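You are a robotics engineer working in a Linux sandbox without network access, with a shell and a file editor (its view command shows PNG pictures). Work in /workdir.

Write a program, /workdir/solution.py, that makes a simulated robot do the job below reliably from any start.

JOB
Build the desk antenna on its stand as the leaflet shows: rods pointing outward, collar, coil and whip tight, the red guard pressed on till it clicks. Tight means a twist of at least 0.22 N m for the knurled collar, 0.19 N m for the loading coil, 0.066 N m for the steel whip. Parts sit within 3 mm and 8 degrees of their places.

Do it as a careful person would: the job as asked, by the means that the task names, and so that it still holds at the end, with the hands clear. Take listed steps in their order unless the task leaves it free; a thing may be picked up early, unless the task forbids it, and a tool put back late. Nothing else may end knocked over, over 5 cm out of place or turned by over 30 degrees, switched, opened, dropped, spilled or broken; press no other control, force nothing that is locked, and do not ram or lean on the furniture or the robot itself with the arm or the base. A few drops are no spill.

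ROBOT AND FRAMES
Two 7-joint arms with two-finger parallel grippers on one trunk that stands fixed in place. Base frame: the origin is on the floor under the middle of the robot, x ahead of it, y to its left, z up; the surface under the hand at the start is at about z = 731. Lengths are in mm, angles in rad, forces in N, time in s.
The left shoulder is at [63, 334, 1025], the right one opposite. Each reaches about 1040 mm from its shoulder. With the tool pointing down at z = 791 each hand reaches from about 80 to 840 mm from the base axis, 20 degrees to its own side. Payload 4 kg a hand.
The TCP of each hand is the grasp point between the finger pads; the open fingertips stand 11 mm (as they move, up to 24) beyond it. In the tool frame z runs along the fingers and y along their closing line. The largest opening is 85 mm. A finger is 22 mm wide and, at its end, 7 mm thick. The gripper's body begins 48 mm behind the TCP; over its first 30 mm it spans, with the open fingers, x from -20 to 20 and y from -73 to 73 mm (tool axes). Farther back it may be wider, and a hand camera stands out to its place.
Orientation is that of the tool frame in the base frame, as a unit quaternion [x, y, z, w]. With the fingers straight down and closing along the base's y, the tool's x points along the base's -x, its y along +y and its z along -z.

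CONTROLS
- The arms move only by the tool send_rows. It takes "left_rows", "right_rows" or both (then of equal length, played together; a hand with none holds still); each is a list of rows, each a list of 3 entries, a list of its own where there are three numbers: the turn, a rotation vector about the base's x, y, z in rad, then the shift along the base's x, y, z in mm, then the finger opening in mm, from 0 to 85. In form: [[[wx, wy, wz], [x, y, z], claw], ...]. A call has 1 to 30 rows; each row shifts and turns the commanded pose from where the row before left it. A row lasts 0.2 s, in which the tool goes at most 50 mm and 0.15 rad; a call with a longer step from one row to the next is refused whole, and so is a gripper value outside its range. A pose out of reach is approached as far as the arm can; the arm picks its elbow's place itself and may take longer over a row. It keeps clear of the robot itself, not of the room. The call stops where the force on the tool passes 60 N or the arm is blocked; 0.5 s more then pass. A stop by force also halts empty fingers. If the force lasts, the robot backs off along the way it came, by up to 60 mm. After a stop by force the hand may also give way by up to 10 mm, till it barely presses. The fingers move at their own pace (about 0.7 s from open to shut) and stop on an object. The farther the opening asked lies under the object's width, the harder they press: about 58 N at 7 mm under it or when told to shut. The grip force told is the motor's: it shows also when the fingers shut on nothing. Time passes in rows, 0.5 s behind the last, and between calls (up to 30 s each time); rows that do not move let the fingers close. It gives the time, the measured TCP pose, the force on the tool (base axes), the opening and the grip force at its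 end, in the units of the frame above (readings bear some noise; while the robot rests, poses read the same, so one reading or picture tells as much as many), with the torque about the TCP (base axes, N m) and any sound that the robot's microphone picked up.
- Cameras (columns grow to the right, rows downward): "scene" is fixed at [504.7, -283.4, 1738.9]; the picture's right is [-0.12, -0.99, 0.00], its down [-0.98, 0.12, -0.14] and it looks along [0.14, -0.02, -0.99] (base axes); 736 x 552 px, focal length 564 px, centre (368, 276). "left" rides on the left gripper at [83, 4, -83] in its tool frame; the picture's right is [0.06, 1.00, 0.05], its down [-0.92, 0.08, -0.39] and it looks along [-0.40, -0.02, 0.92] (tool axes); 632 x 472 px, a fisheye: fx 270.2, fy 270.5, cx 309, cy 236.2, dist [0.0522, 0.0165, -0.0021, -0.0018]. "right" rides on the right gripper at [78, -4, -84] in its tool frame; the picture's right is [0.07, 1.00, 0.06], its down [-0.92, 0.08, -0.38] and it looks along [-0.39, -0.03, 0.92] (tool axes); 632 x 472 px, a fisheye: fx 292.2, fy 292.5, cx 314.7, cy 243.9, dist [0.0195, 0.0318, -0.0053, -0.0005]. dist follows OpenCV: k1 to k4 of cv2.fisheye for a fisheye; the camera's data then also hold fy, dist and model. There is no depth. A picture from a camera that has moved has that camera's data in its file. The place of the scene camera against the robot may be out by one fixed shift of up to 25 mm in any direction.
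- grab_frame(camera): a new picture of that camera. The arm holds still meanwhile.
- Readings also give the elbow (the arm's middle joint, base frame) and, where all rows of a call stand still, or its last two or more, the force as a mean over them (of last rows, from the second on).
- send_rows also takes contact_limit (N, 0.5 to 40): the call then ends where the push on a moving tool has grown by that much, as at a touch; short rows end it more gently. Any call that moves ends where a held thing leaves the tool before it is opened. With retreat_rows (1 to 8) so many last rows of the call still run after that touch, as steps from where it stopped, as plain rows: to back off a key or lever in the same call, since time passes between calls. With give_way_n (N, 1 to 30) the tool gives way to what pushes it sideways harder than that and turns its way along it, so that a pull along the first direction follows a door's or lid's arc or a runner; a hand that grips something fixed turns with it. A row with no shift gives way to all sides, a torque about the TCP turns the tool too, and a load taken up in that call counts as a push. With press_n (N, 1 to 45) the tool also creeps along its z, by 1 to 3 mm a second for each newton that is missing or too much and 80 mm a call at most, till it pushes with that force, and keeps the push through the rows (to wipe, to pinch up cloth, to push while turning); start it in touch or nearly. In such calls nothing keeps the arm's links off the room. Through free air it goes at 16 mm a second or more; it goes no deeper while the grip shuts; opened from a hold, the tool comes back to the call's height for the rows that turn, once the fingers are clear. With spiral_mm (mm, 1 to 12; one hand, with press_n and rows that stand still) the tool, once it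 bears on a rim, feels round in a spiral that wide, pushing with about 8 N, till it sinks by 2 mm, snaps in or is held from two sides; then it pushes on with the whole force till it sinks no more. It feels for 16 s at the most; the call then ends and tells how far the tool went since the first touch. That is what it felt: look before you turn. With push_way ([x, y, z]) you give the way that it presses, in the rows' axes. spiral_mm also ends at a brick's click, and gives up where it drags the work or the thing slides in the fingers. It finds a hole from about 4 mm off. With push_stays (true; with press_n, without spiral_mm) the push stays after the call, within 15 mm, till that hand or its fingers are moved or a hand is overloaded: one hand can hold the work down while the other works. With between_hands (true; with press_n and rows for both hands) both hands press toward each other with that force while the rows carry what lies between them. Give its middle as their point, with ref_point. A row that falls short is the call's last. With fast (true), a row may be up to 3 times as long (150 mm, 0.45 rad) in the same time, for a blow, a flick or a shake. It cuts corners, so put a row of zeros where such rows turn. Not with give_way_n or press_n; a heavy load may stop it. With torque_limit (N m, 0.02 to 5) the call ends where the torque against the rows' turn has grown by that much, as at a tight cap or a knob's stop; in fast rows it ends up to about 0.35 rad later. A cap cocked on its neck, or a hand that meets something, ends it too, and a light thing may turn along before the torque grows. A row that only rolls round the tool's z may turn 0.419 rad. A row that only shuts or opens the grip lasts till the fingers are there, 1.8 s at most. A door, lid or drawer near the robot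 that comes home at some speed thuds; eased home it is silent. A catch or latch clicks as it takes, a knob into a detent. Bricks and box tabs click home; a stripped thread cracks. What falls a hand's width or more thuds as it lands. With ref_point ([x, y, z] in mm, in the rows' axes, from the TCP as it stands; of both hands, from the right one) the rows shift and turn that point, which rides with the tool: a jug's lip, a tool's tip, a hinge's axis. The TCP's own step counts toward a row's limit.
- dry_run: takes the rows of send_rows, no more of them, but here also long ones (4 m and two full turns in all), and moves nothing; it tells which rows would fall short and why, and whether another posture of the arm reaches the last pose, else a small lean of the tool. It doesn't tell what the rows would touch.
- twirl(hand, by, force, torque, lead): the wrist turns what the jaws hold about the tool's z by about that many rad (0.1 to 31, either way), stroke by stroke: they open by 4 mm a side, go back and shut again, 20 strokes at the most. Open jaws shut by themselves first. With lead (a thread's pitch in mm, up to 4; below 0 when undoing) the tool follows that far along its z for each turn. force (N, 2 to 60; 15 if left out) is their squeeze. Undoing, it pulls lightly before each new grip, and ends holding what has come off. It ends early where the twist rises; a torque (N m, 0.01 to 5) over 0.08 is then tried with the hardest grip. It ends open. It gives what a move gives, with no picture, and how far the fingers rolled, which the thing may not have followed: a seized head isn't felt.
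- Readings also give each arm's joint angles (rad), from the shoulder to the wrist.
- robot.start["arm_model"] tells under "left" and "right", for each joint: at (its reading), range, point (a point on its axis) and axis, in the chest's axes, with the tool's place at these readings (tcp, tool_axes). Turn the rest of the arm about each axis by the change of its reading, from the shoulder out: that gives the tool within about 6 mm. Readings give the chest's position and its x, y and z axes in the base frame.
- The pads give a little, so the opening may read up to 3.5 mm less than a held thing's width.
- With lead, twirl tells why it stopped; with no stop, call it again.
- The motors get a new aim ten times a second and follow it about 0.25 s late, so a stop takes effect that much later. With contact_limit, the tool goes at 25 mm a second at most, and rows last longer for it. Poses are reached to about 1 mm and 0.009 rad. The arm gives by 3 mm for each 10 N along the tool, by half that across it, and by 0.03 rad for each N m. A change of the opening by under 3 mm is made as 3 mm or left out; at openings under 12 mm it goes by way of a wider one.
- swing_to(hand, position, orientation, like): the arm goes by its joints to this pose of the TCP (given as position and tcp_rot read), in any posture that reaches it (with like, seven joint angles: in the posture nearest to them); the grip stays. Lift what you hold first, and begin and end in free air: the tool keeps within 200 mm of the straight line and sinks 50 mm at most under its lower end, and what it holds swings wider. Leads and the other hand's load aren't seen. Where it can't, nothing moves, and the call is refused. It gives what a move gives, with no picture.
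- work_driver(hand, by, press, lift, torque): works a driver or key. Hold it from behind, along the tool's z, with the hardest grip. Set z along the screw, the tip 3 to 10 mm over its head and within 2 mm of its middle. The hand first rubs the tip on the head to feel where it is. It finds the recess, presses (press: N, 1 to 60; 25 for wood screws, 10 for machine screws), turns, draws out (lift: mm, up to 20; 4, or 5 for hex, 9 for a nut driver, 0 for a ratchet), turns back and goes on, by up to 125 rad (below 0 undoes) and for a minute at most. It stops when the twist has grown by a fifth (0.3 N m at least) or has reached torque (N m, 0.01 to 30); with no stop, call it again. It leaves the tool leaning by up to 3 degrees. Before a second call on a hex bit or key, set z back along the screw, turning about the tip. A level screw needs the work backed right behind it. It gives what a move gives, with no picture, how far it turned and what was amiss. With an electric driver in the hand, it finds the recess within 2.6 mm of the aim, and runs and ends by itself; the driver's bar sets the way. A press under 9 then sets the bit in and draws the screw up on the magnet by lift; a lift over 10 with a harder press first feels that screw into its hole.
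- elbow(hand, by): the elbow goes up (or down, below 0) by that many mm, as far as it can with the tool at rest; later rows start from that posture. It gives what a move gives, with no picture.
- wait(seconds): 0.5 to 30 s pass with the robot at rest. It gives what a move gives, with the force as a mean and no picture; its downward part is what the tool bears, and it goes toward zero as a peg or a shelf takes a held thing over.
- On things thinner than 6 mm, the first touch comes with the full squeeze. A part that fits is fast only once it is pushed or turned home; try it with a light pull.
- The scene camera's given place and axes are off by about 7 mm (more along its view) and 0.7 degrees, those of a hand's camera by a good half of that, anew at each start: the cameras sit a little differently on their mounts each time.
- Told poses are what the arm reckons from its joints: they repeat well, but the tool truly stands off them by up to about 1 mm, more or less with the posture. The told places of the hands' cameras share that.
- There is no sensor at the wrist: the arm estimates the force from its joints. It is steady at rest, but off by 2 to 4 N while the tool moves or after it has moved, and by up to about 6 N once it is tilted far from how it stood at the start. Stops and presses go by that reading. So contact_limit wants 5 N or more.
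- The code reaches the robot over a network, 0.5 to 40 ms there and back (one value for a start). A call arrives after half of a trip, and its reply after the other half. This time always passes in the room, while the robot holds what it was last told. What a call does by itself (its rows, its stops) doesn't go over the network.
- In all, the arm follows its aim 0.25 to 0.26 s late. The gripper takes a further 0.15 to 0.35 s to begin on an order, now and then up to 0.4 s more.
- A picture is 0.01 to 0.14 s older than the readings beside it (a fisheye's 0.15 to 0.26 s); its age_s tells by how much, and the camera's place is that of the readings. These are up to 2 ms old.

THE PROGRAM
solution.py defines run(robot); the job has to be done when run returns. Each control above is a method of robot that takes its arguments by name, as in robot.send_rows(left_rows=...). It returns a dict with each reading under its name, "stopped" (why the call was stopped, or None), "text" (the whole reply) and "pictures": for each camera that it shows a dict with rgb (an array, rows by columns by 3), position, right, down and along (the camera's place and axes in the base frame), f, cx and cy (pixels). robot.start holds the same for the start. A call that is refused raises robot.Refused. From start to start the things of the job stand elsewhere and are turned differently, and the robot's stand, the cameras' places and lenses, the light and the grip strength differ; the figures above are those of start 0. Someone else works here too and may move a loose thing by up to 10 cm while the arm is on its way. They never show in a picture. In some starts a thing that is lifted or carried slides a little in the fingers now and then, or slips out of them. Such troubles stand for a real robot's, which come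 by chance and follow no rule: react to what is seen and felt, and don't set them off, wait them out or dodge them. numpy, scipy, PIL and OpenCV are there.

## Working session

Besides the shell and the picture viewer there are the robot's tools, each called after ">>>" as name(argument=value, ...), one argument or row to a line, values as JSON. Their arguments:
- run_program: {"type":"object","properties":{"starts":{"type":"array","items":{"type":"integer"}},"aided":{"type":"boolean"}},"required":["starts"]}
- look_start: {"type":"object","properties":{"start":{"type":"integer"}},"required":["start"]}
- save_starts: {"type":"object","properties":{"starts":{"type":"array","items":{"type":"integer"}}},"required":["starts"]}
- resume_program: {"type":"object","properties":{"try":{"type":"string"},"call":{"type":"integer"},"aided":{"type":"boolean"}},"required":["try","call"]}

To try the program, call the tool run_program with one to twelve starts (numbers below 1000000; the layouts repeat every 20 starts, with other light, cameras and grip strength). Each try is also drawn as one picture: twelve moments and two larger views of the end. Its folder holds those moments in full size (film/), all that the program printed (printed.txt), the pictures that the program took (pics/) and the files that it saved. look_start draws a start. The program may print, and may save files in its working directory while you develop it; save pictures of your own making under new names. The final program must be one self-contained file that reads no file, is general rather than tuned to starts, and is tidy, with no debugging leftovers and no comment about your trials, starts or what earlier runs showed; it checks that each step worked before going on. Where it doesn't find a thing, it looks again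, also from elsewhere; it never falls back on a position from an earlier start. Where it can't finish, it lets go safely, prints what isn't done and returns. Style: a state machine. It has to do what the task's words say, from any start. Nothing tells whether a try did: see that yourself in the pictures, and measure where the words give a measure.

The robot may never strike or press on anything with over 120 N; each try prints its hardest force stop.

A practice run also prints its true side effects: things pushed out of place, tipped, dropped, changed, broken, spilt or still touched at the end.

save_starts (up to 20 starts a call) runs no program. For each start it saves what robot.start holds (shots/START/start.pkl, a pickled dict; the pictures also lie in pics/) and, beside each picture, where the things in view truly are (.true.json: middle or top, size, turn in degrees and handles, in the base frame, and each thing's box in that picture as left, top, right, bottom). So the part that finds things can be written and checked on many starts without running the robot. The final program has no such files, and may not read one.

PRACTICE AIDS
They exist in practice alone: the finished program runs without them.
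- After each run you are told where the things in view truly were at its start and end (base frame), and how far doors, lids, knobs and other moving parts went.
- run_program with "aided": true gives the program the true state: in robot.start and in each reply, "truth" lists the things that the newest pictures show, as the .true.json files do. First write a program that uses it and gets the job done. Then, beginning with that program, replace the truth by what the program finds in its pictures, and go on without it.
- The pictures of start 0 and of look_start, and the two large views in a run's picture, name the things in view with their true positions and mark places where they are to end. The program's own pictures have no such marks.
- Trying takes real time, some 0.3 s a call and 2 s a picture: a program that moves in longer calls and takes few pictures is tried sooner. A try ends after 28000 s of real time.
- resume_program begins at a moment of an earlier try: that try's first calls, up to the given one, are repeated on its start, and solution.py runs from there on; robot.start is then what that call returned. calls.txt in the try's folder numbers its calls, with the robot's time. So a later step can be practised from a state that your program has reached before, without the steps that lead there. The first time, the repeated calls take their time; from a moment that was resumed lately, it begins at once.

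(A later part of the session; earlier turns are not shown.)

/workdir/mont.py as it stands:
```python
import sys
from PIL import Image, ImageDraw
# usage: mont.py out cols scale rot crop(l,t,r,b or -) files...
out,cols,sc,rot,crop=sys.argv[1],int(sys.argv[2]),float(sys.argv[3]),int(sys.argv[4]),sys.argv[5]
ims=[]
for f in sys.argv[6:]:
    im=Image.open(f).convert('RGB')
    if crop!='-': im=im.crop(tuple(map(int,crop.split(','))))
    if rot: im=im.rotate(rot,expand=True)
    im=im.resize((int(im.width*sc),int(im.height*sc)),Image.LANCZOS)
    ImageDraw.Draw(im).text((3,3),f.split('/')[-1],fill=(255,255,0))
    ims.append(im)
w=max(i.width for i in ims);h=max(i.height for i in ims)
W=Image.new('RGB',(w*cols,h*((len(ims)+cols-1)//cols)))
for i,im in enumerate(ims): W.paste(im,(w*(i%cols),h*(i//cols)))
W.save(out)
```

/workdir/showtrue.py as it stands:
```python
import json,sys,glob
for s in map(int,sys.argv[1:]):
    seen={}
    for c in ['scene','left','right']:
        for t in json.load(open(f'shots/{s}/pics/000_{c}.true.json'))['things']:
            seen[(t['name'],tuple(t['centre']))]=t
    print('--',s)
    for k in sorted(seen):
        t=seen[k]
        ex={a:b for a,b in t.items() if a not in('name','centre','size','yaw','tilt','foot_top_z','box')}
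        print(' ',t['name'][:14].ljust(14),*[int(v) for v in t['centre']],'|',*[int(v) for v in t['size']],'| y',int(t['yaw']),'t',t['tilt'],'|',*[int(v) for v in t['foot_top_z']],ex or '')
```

View /workdir/v/a.png

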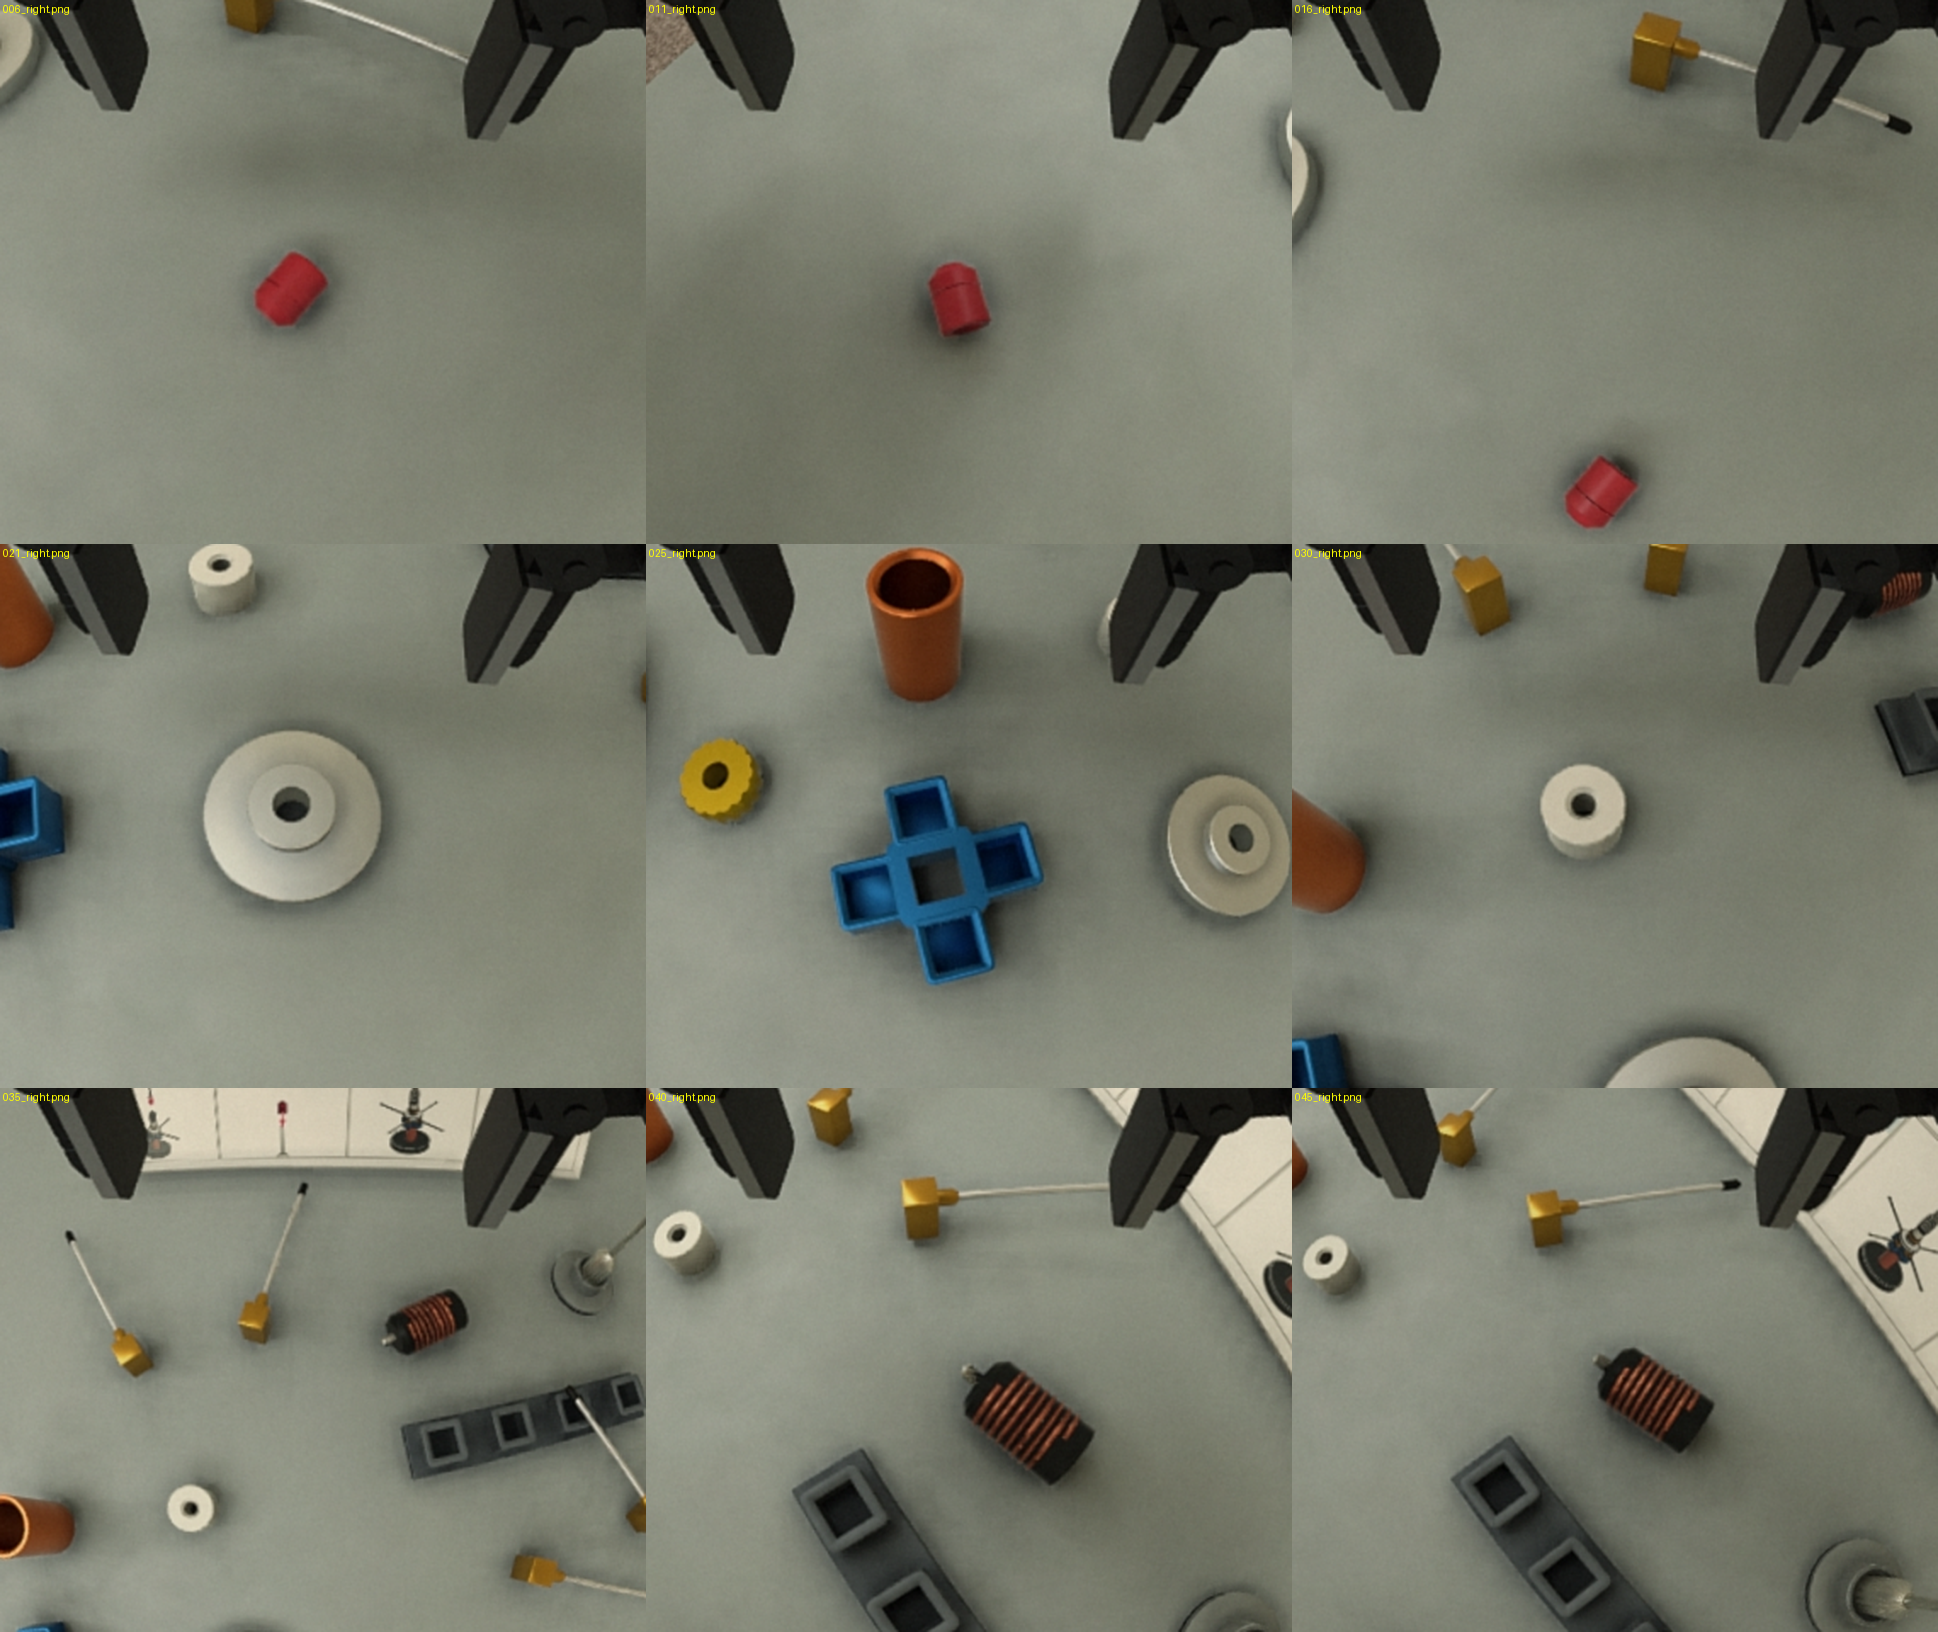

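View /workdir/v/b.png

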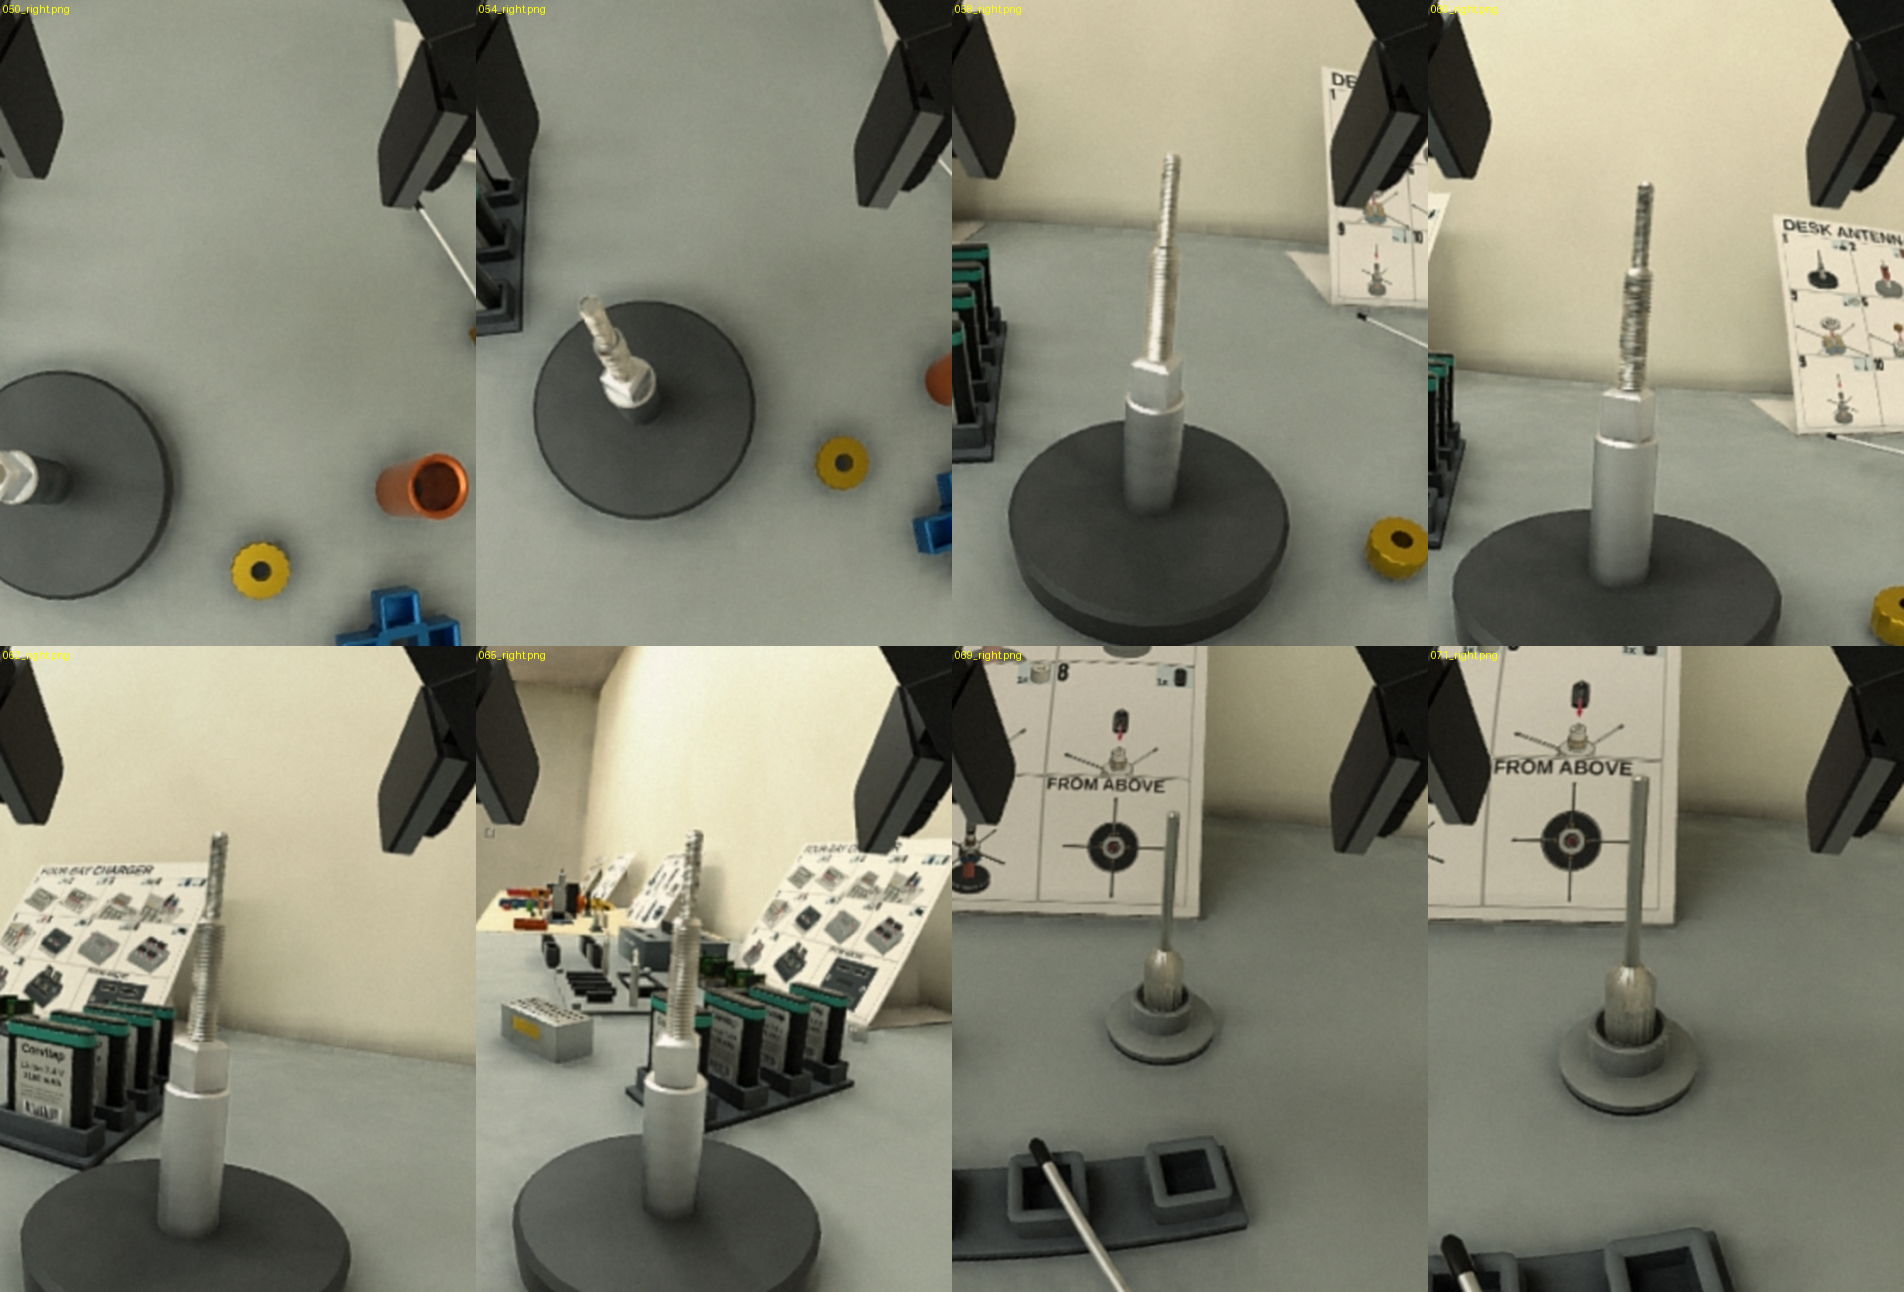

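```bash
cd /workdir
cat > lib0.py <<'E'
import numpy as np, math, time, os, pickle
from scipy.spatial.transform import Rotation as Rot
def rz(a): return Rot.from_rotvec([0,0,a]).as_matrix()
def ry(a): return Rot.from_rotvec([0,a,0]).as_matrix()
def rx(a): return Rot.from_rotvec([a,0,0]).as_matrix()
D=math.radians
FLIP=np.diag([1.,-1,-1])
def ori(psi,phi=0): return rz(D(psi))@ry(-D(phi))@FLIP
def tip(w): return 24-57*(1-math.sqrt(1-((w/2-6)/57)**2))
SH=np.array([61,-335,1025.])
class Bot:
    def __init__(s,robot):
        s.r=robot; s.last=robot.start; s.g={h:min(85,robot.start[h+'_grip_width']) if robot.start[h+'_grip_force']<5 else 0 for h in('left','right')}; s.n=0; s.v=True
    def pos(s,h='right'): return np.array(s.last[h+'_position'],float)
    def rot(s,h='right'): return Rot.from_quat(s.last[h+'_tcp_rot']).as_matrix()
    def ang(s):
        R=s.rot(); y=R[:,1]; psi=math.degrees(math.atan2(y[0],-y[1]))
        p=s.pos()-SH; est=math.degrees(math.atan2(p[1],p[0])+s.last['right_joint angles'][6])
        psi+=360*round((est-psi)/360)
        hd=np.array([math.cos(D(psi)),math.sin(D(psi)),0])
        return psi,math.degrees(math.atan2(R[:,2]@hd,-R[2,2]))
    def rows(s,rows,h='right',**k):
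        for i in range(0,len(rows),30):
            s.last=s.r.send_rows(**{h+'_rows':rows[i:i+30]},**k)
            if s.last['stopped']: break
        if s.v or s.last['stopped'] or k: s.say(h)
        return s.last
    def call(s,name,**k):
        s.last=getattr(s.r,name)(**k); print(name,k,end=' '); s.say(); return s.last
    def say(s,h='right'):
        l=s.last
        print('t',l['clock'],l[h+'_position'],np.round(s.ang(),1),'F',l[h+'_ft_force'],'T',l[h+'_wrist_torque'],'w',l[h+'_grip_width'],l[h+'_grip_force'],l['stopped'] or '',{k:v for k,v in l.items() if not k.startswith(('left_','right_','chest')) and 'joints allow' not in k and k not in('text','pictures','truth','clock','stopped','arm_model')} or '')
    def moveR(s,h,p,R):
        d=np.array(p,float)-s.pos(h); w=Rot.from_matrix(R@s.rot(h).T).as_rotvec()
        n=max(1,int(math.ceil(max(np.linalg.norm(d)/45,np.linalg.norm(w)/0.14))))
        return s.rows([[list(map(float,w/n)),list(map(float,d/n)),float(s.g[h])]]*n+[[[0,0,0],[0,0,0],float(s.g[h])]]*2,h)
    def move(s,p=None,psi=None,phi=None,g=None,step=40,still=2,**k):
        if g is not None: s.g['right']=g
        g=float(s.g['right'])
        a0,f0=s.ang(); psi=a0 if psi is None else psi; phi=f0 if phi is None else phi
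        d=np.zeros(3) if p is None else np.array(p,float)-s.pos()
        n=max(1,int(math.ceil(max(np.linalg.norm(d)/step,math.hypot(psi-a0,phi-f0)/7.5))))
        R=s.rot(); rows=[]
        for i in range(1,n+1):
            Rn=ori(a0+(psi-a0)*i/n,f0+(phi-f0)*i/n)
            rows.append([list(map(float,Rot.from_matrix(Rn@R.T).as_rotvec())),list(map(float,d/n)),g]); R=Rn
        return s.rows(rows+[[[0,0,0],[0,0,0],g]]*still,**k)
    def shift(s,d,step=20,**k):
        d=np.array(d,float); n=max(1,int(math.ceil(np.linalg.norm(d)/step)))
        return s.rows([[[0,0,0],list(map(float,d/n)),float(s.g['right'])]]*n,**k)
    def hold(s,n,**k): return s.rows([[[0,0,0],[0,0,0],float(s.g['right'])]]*n,**k)
    def grip(s,g,n=1):
        s.g['right']=g
        return s.hold(n)
    def pic(s,c='right',tag=''):
        r=s.r.grab_frame(camera=c); s.lastpic=r
        pickle.dump((r['pictures'][c],{k:v for k,v in s.last.items() if k!='pictures'},r.get('truth')),open(f'p{s.n:03d}_{c}_{tag}.pkl','wb')); s.n+=1
        return r['pictures'][c]
    def truth(s,*names):
        for t in s.lastpic.get('truth') or []:
            if any(n in t['name'] for n in names): print('   TRUE',t['name'],t['centre'],t['yaw'],t['tilt'],t['foot_top_z'])
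    def look(s,target,psi,phi,dist,tag=''):
        c=np.array([80,0,-84.]);a=np.array([-0.39,0,0.92])
        s.move(np.array(target,float)-ori(psi,phi)@(c+a*dist),psi,phi); return s.pic(tag=tag)
E
cat lib0.py > solution.py; cat >> solution.py <<'E'
def run(robot):
    b=Bot(robot); t0=time.time()
    def q(): print('   q',b.last['right_joint angles'],b.last['right_elbow'],b.last['right_tcp_rot'])
    print(type(robot.start['truth']), str(robot.start['truth'])[:300])
    b.moveR('left',[400,100,1100],b.rot('left'))
    b.moveR('left',[420,-180,1150],rx(D(-90))@rz(D(-90))@np.diag([-1.,1,-1]))
    for psi in(-180,-90,0,90):
        b.move([420,-400,1080],psi,0); q(); b.pic('left','grip')
    b.grip(30); b.pic('left','grip'); b.pic('right','fing');b.grip(0); b.pic('left','grip'); b.pic('right','fing'); b.grip(85)
    b.moveR('left',[400,250,1100],rz(D(-90))@np.diag([-1.,1,-1]))
    S=np.array([464,-380,737.])
    for psi in (135,45,-45,-135):
        b.move(S+[0,0,200],psi,0); q(); b.pic(tag='cal')
    for i in range(3): b.move(S+[0,0,200],-135,0); q()
    for d in (0.2,0.2,0.2,0.5,0.5,-0.2,-0.2,-0.2,-0.5,-0.5): b.shift([d,0,0])
    b.move(S+[0,0,260],0,0)
    for psi,phi,dist in((0,30,260),(60,30,260),(-60,30,260),(0,0,290)):
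        b.look(S+[0,0,80],psi,phi,dist,'cal'); q()
    for psi in (-120,-60,0,60,120):
        b.move(S+[0,0,215],psi,-15); b.look(S+[0,0,80],psi,-15,220,'cal'); q()
    b.move(S+[0,0,260],0,0)
    for x,y in((450,-100),(650,-100),(650,-380),(600,-650),(400,-650),(350,-380)):
        b.move([x,y,1000],0,23); q(); b.pic(tag='survey')
    b.move([200,-800,1050],-70,0);q(); b.pic('scene')
    print(time.time()-t0)
E
```

```text
(no output)
```

>>> run_program(
  starts=[10],
  aided=true,
)

```text
start 10: the program ran to its end; ended at 116 s after 78 calls; force stops 0; side effects: none; picture: runs/004_start10/film.png
truly, at the start (base frame, mm): antenna stand middle [464.0, -380.0, 817.0], turned 147.0 degrees; copper sleeve middle [428.0, -472.0, 763.0], turned -37.0 degrees; cross hub middle [581.0, -433.0, 746.0], turned -23.0 degrees; radial rod middle [683.0, -310.0, 750.0], turned -109.0 degrees; radial rod middle [628.0, -548.0, 750.0], turned -20.0 degrees; radial rod middle [711.0, -425.0, 750.0], turned 136.0 degrees; radial rod middle [515.0, -725.0, 750.0], turned -167.0 degrees; clamp disc middle [440.0, -37.0, 744.0], turned 148.0 degrees; insulator middle [501.0, -211.0, 746.0], turned -37.0 degrees; knurled collar middle [543.0, -195.0, 744.0], turned 121.0 degrees; loading coil middle [687.0, -196.0, 750.0], turned -54.0 degrees; steel whip middle [601.0, -654.0, 789.0], turned -133.0 degrees; tip guard middle [586.0, -360.0, 744.0], turned 124.0 degrees; training pack middle [624.0, 5.0, 783.0], turned -54.0 degrees; radial holder middle [483.0, -607.0, 746.0], turned -91.0 degrees; power supply middle [482.0, 181.0, 754.0], turned -148.0 degrees
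truly, at the end (base frame, mm): antenna stand middle [464.0, -380.0, 817.0], turned 147.0 degrees; copper sleeve middle [428.0, -472.0, 763.0], turned -37.0 degrees; cross hub middle [581.0, -433.0, 746.0], turned -23.0 degrees; radial rod middle [683.0, -310.0, 750.0], turned -109.0 degrees; radial rod middle [628.0, -548.0, 750.0], turned -20.0 degrees; radial rod middle [711.0, -425.0, 750.0], turned 136.0 degrees; radial rod middle [515.0, -725.0, 750.0], turned -167.0 degrees; clamp disc middle [440.0, -37.0, 744.0], turned 148.0 degrees; insulator middle [501.0, -211.0, 746.0], turned -37.0 degrees; knurled collar middle [543.0, -195.0, 744.0], turned 121.0 degrees; loading coil middle [687.0, -196.0, 750.0], turned -54.0 degrees; steel whip middle [601.0, -654.0, 789.0], turned -133.0 degrees; tip guard middle [586.0, -360.0, 744.0], turned 124.0 degrees; power supply middle [482.0, 181.0, 754.0], turned -148.0 degrees; cooling fan middle [601.0, 228.0, 757.0], turned -117.0 degrees; capacitor middle [589.0, 173.0, 755.0], turned -77.0 degrees
85.9] [0.859, -0.495, -0.114, -0.063]
t 85.5 [464.2, -380.3, 953.0] [ -0.3 -15.1] F [-1.7, 1.7, 0.0] T [-0.03, -0.25, 0.24] w 85.1 0.0  
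t 86.9 [500.2, -379.5, 928.8] [  0.1 -15.1] F [-0.4, 1.2, 0.8] T [0.02, 0.02, 0.18] w 85.1 0.0  
   q [-0.115, 0.613, -0.031, 1.424, 0.042, 1.365, 0.077] [300.0, -362.9, 1369.1] [0.991, 0.001, -0.131, 0.0]
t 89.5 [463.6, -380.5, 952.0] [ 60.1 -14.8] F [-1.1, 2.2, 0.1] T [-0.11, -0.05, 0.32] w 85.1 0.0  
t 90.8 [481.8, -348.4, 929.8] [ 60.1 -15.1] F [-0.9, 0.7, 1.3] T [0.01, -0.22, 0.32] w 85.1 0.1  
   q [-0.052, 0.51, -0.243, 1.63, 0.342, 1.21, 0.726] [263.0, -346.1, 1393.0] [0.858, 0.496, -0.114, 0.066]
t 93.4 [464.6, -380.1, 952.5] [119.9 -15.1] F [0.2, 0.9, -0.8] T [0.05, 0.08, 0.04] w 85.1 0.1  
t 94.8 [445.9, -349.4, 930.1] [119.9 -15.1] F [1.3, 1.0, -0.5] T [-0.11, 0.26, 0.13] w 85.1 0.1  
   q [-0.232, 0.3, -0.468, 1.997, 0.518, 0.86, 1.541] [177.0, -363.9, 1428.1] [0.496, 0.858, -0.066, 0.114]
t 99.2 [464.9, -379.5, 996.2] [0.  0.3] F [0.0, 0.9, -0.5] T [-0.08, -0.12, 0.07] w 85.1 0.0  
t 101.6 [450.1, -100.2, 1000.0] [ 0.1 22.8] F [2.2, -0.1, -0.1] T [0.15, 0.3, 0.1] w 85.1 0.1  
   q [0.494, 0.204, -0.251, 1.88, 0.443, 0.81, -0.998] [136.1, -294.9, 1437.0] [0.98, 0.001, 0.198, 0.002]
t 103.6 [650.1, -100.5, 1000.0] [ 0.  23.1] F [1.4, 0.0, -1.6] T [0.08, 0.1, 0.07] w 85.1 0.1  
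   q [0.307, 0.576, -0.25, 1.319, 0.401, 0.934, -0.681] [279.2, -267.0, 1378.8] [0.98, 0.0, 0.2, -0.001]
t 106.0 [650.1, -380.0, 999.4] [ 0.  23.1] F [0.8, 0.0, -0.5] T [0.16, 0.17, 0.14] w 85.1 0.2  
   q [-0.354, 0.476, -0.374, 1.508, 0.202, 0.789, -0.059] [236.9, -401.9, 1400.0] [0.98, 0.0, 0.2, -0.002]
t 108.3 [599.3, -650.0, 1000.5] [ 0.2 22.7] F [1.1, -0.4, -0.9] T [0.25, 0.11, 0.1] w 85.1 0.1  
   q [-0.911, 0.618, -0.469, 1.29, 0.075, 0.942, 0.536] [202.8, -525.1, 1369.0] [0.98, 0.002, 0.197, 0.002]
t 110.5 [400.2, -649.8, 1000.1] [-0.2 23.3] F [2.2, -0.1, 0.4] T [0.12, 0.28, 0.02] w 85.1 0.0  
   q [-1.433, 0.319, -0.597, 1.782, -0.176, 0.836, 0.979] [70.9, -458.0, 1425.2] [0.979, -0.002, 0.202, 0.001]
t 112.9 [349.4, -380.4, 999.9] [ 0.1 23. ] F [1.3, -0.3, -1.2] T [0.26, 0.06, 0.05] w 85.1 0.1  
   q [-1.379, -0.36, -0.728, 2.286, -0.628, 0.888, 0.991] [24.2, -181.9, 1417.0] [0.98, 0.001, 0.199, 0.0]
t 116.3 [200.4, -800.5, 1050.1] [-70.2  -0.1] F [0.5, 1.2, -0.6] T [-0.04, 0.19, 0.01] w 85.1 0.2  
   q [-1.609, 0.504, -0.565, 1.255, 0.267, 1.457, -0.155] [46.0, -529.9, 1395.0] [0.818, -0.575, -0.002, 0.001]
83.32362461090088
```

```bash
cd /workdir; R=$(ls -d runs/* | tail -1); sed -n 1,48p $R/printed.txt | sed 's/ F .* w / w /' | cut -c1-200; P=$R/pics; F=($(ls $P/*left.png | tail -n +2)); python3 mont.py v/a.png 3 1 0 - ${F[@]}
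```

```text
<class 'list'> [{'name': 'antenna stand', 'centre': [464.0, -380.0, 817.0], 'size': [119.0, 119.0, 160.0], 'yaw': 147.0, 'tilt': 0, 'foot_top_z': [737.0, 897.0]}, {'name': 'copper sleeve', 'centre': [
t 2.0 [399.7, 100.2, 1099.4] [-180.1    0. ] w 85.1 0.0  
t 9.7 [421.0, -180.4, 1150.7] [-180.1    0. ] w 85.1 0.1  
t 11.2 [420.0, -399.8, 1079.8] [-180.1    0. ] w 85.1 0.0  
   q [0.438, 0.15, 0.75, 1.623, -0.103, 1.41, -2.82] [123.9, -308.0, 1439.8] [0.001, 1.0, 0.0, 0.0]
t 14.8 [419.7, -400.0, 1080.0] [-89.8   0. ] w 85.1 0.1  
   q [0.276, 0.134, 0.552, 1.62, -0.072, 1.405, -1.283] [119.0, -320.0, 1441.0] [0.708, -0.706, 0.001, -0.001]
t 18.2 [420.2, -400.2, 1079.8] [-0.1 -0.1] w 85.1 0.1  
   q [0.127, 0.134, 0.379, 1.611, -0.049, 1.407, 0.253] [119.0, -328.1, 1441.1] [1.0, -0.001, -0.001, 0.0]
t 21.8 [419.8, -399.7, 1079.9] [90.  0.] w 85.1 0.0  
   q [-0.009, 0.129, 0.216, 1.613, -0.03, 1.4, 1.801] [114.9, -336.0, 1442.2] [0.707, 0.707, 0.001, 0.001]
t 23.4 [419.8, -399.7, 1079.9] [90.  0.] w 30.3 0.1  
t 24.8 [419.8, -399.7, 1079.9] [90.  0.] w 0.0 60.6  
t 26.5 [419.8, -399.7, 1079.9] [90.  0.] w 85.1 0.1  
t 31.7 [400.0, 250.3, 1100.8] [90.  0.] w 85.1 0.1  
t 33.9 [463.3, -380.0, 936.7] [135.1   0. ] w 85.1 0.0  
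   q [-0.028, 0.351, 0.127, 1.806, -0.047, 0.99, 2.532] [205.0, -339.1, 1419.8] [0.382, 0.924, -0.002, -0.001]
t 37.4 [464.9, -380.2, 937.2] [45.  0.] w 85.1 0.2  
   q [0.229, 0.365, 0.473, 1.82, -0.19, 0.995, 1.107] [209.9, -301.0, 1417.2] [0.924, 0.383, 0.002, 0.004]
t 41.0 [463.3, -380.4, 937.7] [-45.    0.1] w 85.1 0.0  
   q [0.501, 0.436, 0.88, 1.831, -0.389, 1.052, -0.257] [223.0, -249.0, 1404.1] [0.924, -0.383, 0.002, -0.002]
t 44.5 [464.9, -380.1, 936.1] [-1.35e+02  1.00e-01] w 85.1 0.1  
   q [0.71, 0.627, 1.304, 1.831, -0.649, 1.201, -1.557] [256.8, -172.7, 1362.0] [-0.383, 0.924, -0.002, 0.0]
t 45.6 [464.5, -379.7, 937.3] [-1.35e+02  1.00e-01] w 85.1 0.0  
   q [0.705, 0.627, 1.3, 1.824, -0.648, 1.213, -1.557] [258.0, -174.2, 1362.1] [-0.383, 0.924, 0.002, -0.002]
t 46.8 [463.3, -380.5, 936.3] [-135.    -0.4] w 85.1 0.0  
   q [0.71, 0.618, 1.304, 1.841, -0.651, 1.196, -1.55] [255.0, -175.3, 1364.0] [-0.383, 0.924, 0.0, 0.004]
t 47.9 [464.4, -379.6, 937.1] [-1.35e+02  1.00e-01] w 85.1 0.0  
   q [0.716, 0.625, 1.306, 1.833, -0.646, 1.203, -1.559] [256.0, -173.0, 1363.2] [-0.383, 0.924, -0.002, 0.0]
t 48.7 [464.4, -379.6, 937.2] [-1.35e+02  1.00e-01] w 85.1 0.0  
t 49.4 [464.4, -379.6, 937.2] [-1.35e+02  1.00e-01] w 85.1 0.0  
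t 50.2 [464.9, -380.3, 937.2] [-1.35e+02  1.00e-01] w 85.1 0.1  
t 50.9 [464.9, -380.3, 937.1] [-1.35e+02  1.00e-01] w 85.1 0.0  
t 51.7 [465.7, -379.3, 937.4] [-1.35e+02  1.00e-01] w 85.1 0.0  
t 52.4 [465.6, -379.4, 937.3] [-1.35e+02  1.00e-01] w 85.1 0.1  
t 53.2 [465.6, -379.4, 937.4] [-1.35e+02  1.00e-01] w 85.1 0.1  
t 53.9 [465.6, -379.4, 937.4] [-1.35e+02  1.00e-01] w 85.1 0.1  
t 54.7 [464.8, -380.2, 937.1] [-1.35e+02  1.00e-01] w 85.1 0.2  
t 55.4 [464.0, -379.5, 937.3] [-1.35e+02  1.00e-01] w 85.1 0.1  
t 60.0 [464.5, -379.3, 996.5] [-0.   0.2] w 85.1 0.0  
t 61.8 [404.7, -380.6, 962.4] [-0.1 29.9] w 85.1 0.0  
   q [0.56, -0.138, 0.756, 2.417, -0.051, 0.314, 0.257] [19.0, -364.1, 1442.0] [0.966, -0.001, 0.258, -0.002]
t 64.8 [434.5, -431.3, 962.3] [60.  30.2] w 85.1 0.0  
   q [1.55, -0.7, 1.765, 1.95, 0.218, 0.913, 1.239] [67.0, -596.1, 1351.0] [0.836, 0.483, 0.226, -0.129]
t 70.1 [434.4, -328.1, 961.9] [-60.1  29.9] w 85.1 0.1  
   q [0.836, 0.22, 0.492, 2.086, 0.56, 0.848, -1.78] [128.0, -264.1, 1435.0] [0.836, -0.484, 0.224, 0.128]
t 73.2 [497.6, -380.9, 1000.0] [0. 0.] w 85.1 0.1  
   q [-0.133, 0.354, -0.019, 1.573, 0.005, 1.213, 0.113] [203.8, -355.0, 1418.8] [1.0, 0.0, 0.0, -0.001]
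```

View /workdir/v/a.png

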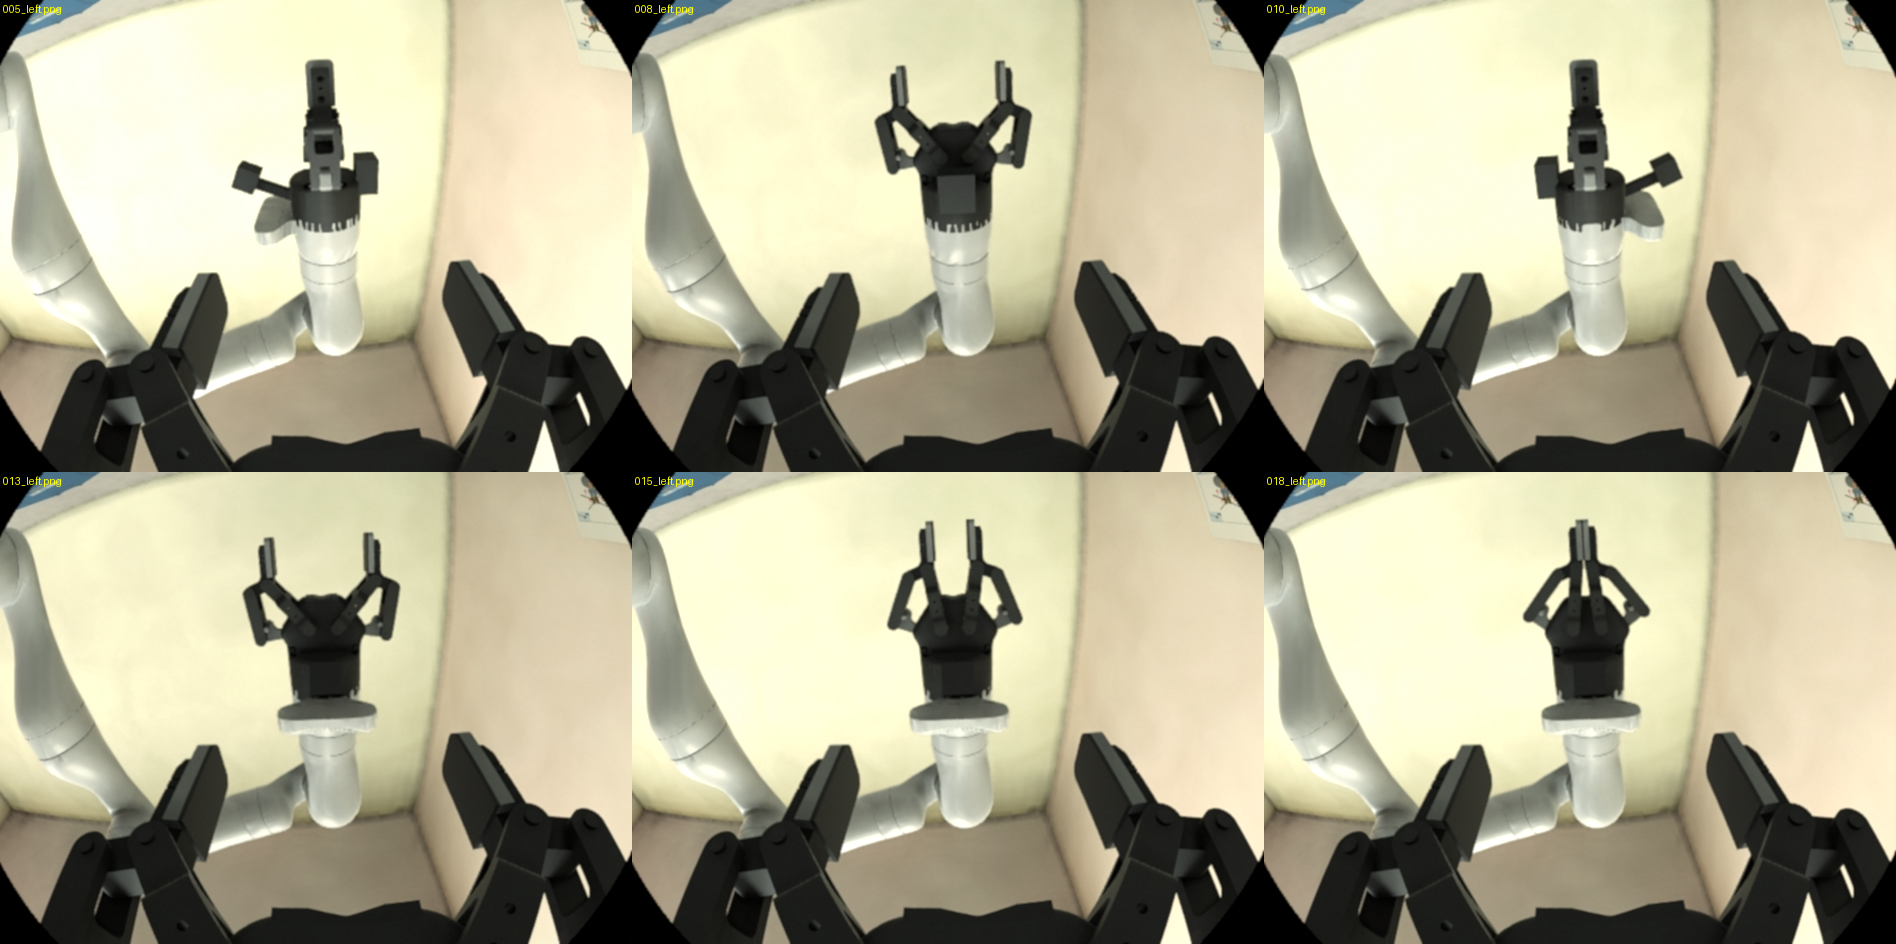

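```bash
cd /workdir; cat > vis0.py <<'E'
import numpy as np, cv2, pickle, glob
from scipy.spatial.transform import Rotation as Rot
def load(f): return pickle.load(open(f,'rb'))
def proj(p,X,cal=None):
    R=np.array([p['right'],p['down'],p['along']]).T; c=np.array(p['position'],float)
    if cal is not None:
        c=c+R@cal[:3]; R=R@Rot.from_rotvec(cal[3:6]).as_matrix()
    v=(X-c)@R
    if 'dist' not in p: return np.stack([p['cx']+p['f']*v[...,0]/v[...,2],p['cy']+p['f']*v[...,1]/v[...,2]],-1)
    r=np.hypot(v[...,0],v[...,1])+1e-9; t=np.arctan2(r,v[...,2]); k=p['dist']; t2=t*t
    d=t*(1+t2*(k[0]+t2*(k[1]+t2*(k[2]+t2*k[3]))))/r
    return np.stack([p['cx']+p['f']*v[...,0]*d,p['cy']+p['fy']*v[...,1]*d],-1)
def rect(p,o,a,b,ra,rb,ppm,cal=None,grid=10):
    u=np.arange(ra[0],ra[1],1/ppm);v=np.arange(rb[1],rb[0],-1/ppm)
    X=np.array(o)+u[None,:,None]*np.array(a)+v[:,None,None]*np.array(b)
    m=proj(p,X,cal).astype(np.float32)
    im=cv2.remap(p['rgb'],m[...,0],m[...,1],cv2.INTER_CUBIC)
    if grid:
        ov=im.copy()
        for g in range(int(np.ceil(ra[0]/grid))*grid,int(ra[1]),grid):
            x=int(round((g-ra[0])*ppm)); cv2.line(ov,(x,0),(x,len(v)),(0,255,255) if g else (255,0,0),1)
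        for g in range(int(np.ceil(rb[0]/grid))*grid,int(rb[1]),grid):
            y=int(round((rb[1]-g)*ppm)); cv2.line(ov,(0,y),(len(u),y),(0,255,255) if g else (255,0,0),1)
        im=cv2.addWeighted(im,.7,ov,.3,0)
        for g in range(int(np.ceil(rb[0]/grid))*grid,int(rb[1]),grid):
            cv2.putText(im,str(g),(0,int((rb[1]-g)*ppm)),0,.35,(255,0,255),1)
    return im
def save(f,ims):
    if isinstance(ims,list):
        h=max(i.shape[0] for i in ims); ims=np.hstack([np.pad(i,((0,h-i.shape[0]),(0,2),(0,0))) for i in ims])
    cv2.imwrite(f,ims[...,::-1])
E
python3 - <<'E'
from vis0 import *
F=sorted(glob.glob('runs/004_start10/p*left_grip.pkl'))
ims=[]
for i,ax in((0,0),(1,1),(4,1),(5,1)):
    p,l,_=load(F[i]); R=Rot.from_quat(l['right_tcp_rot']).as_matrix()
    ims.append(rect(p,l['right_position'],R[:,ax],-R[:,2],(-80,120) if ax==0 else (-80,80),(-40,200),2.2,grid=20))
save('v/a.png',ims)
E
```

```text
(no output)
```

View /workdir/v/a.png

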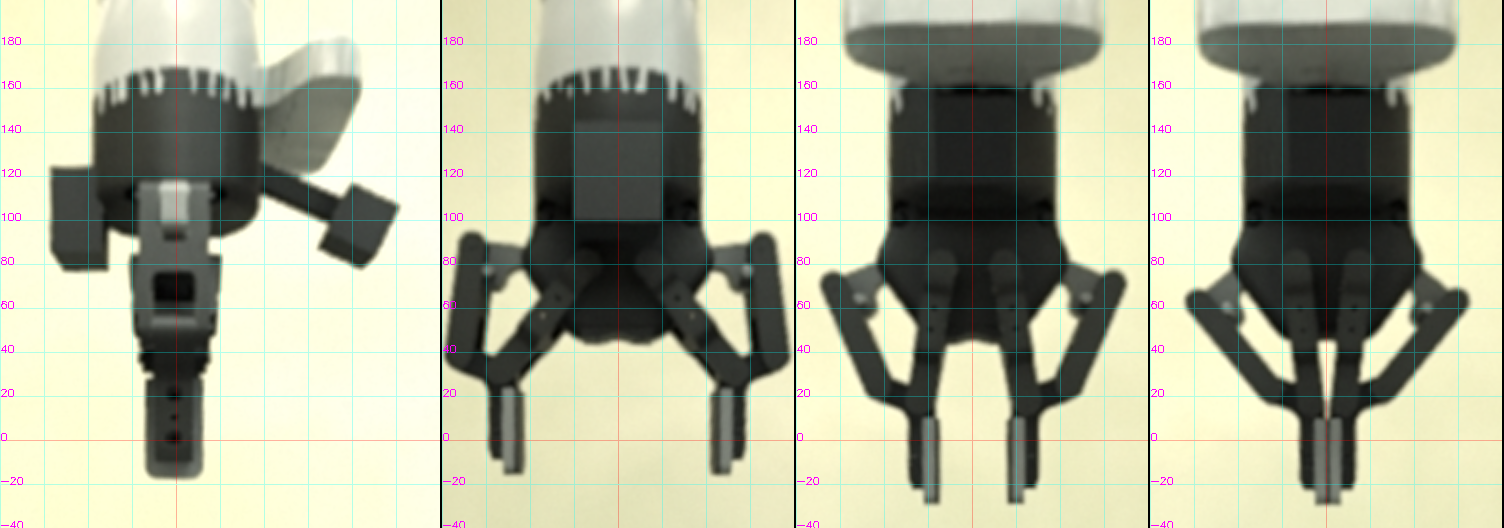

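```bash
cd /workdir
P=runs/004_start10/pics; F=($(ls $P/*right.png | tail -n +2)); echo ${#F[@]}; python3 mont.py v/a.png 3 1 0 - ${F[1]} ${F[3]} ${F[6]} ${F[12]} ${F[16]} ${F[18]}
```

```text
21
```

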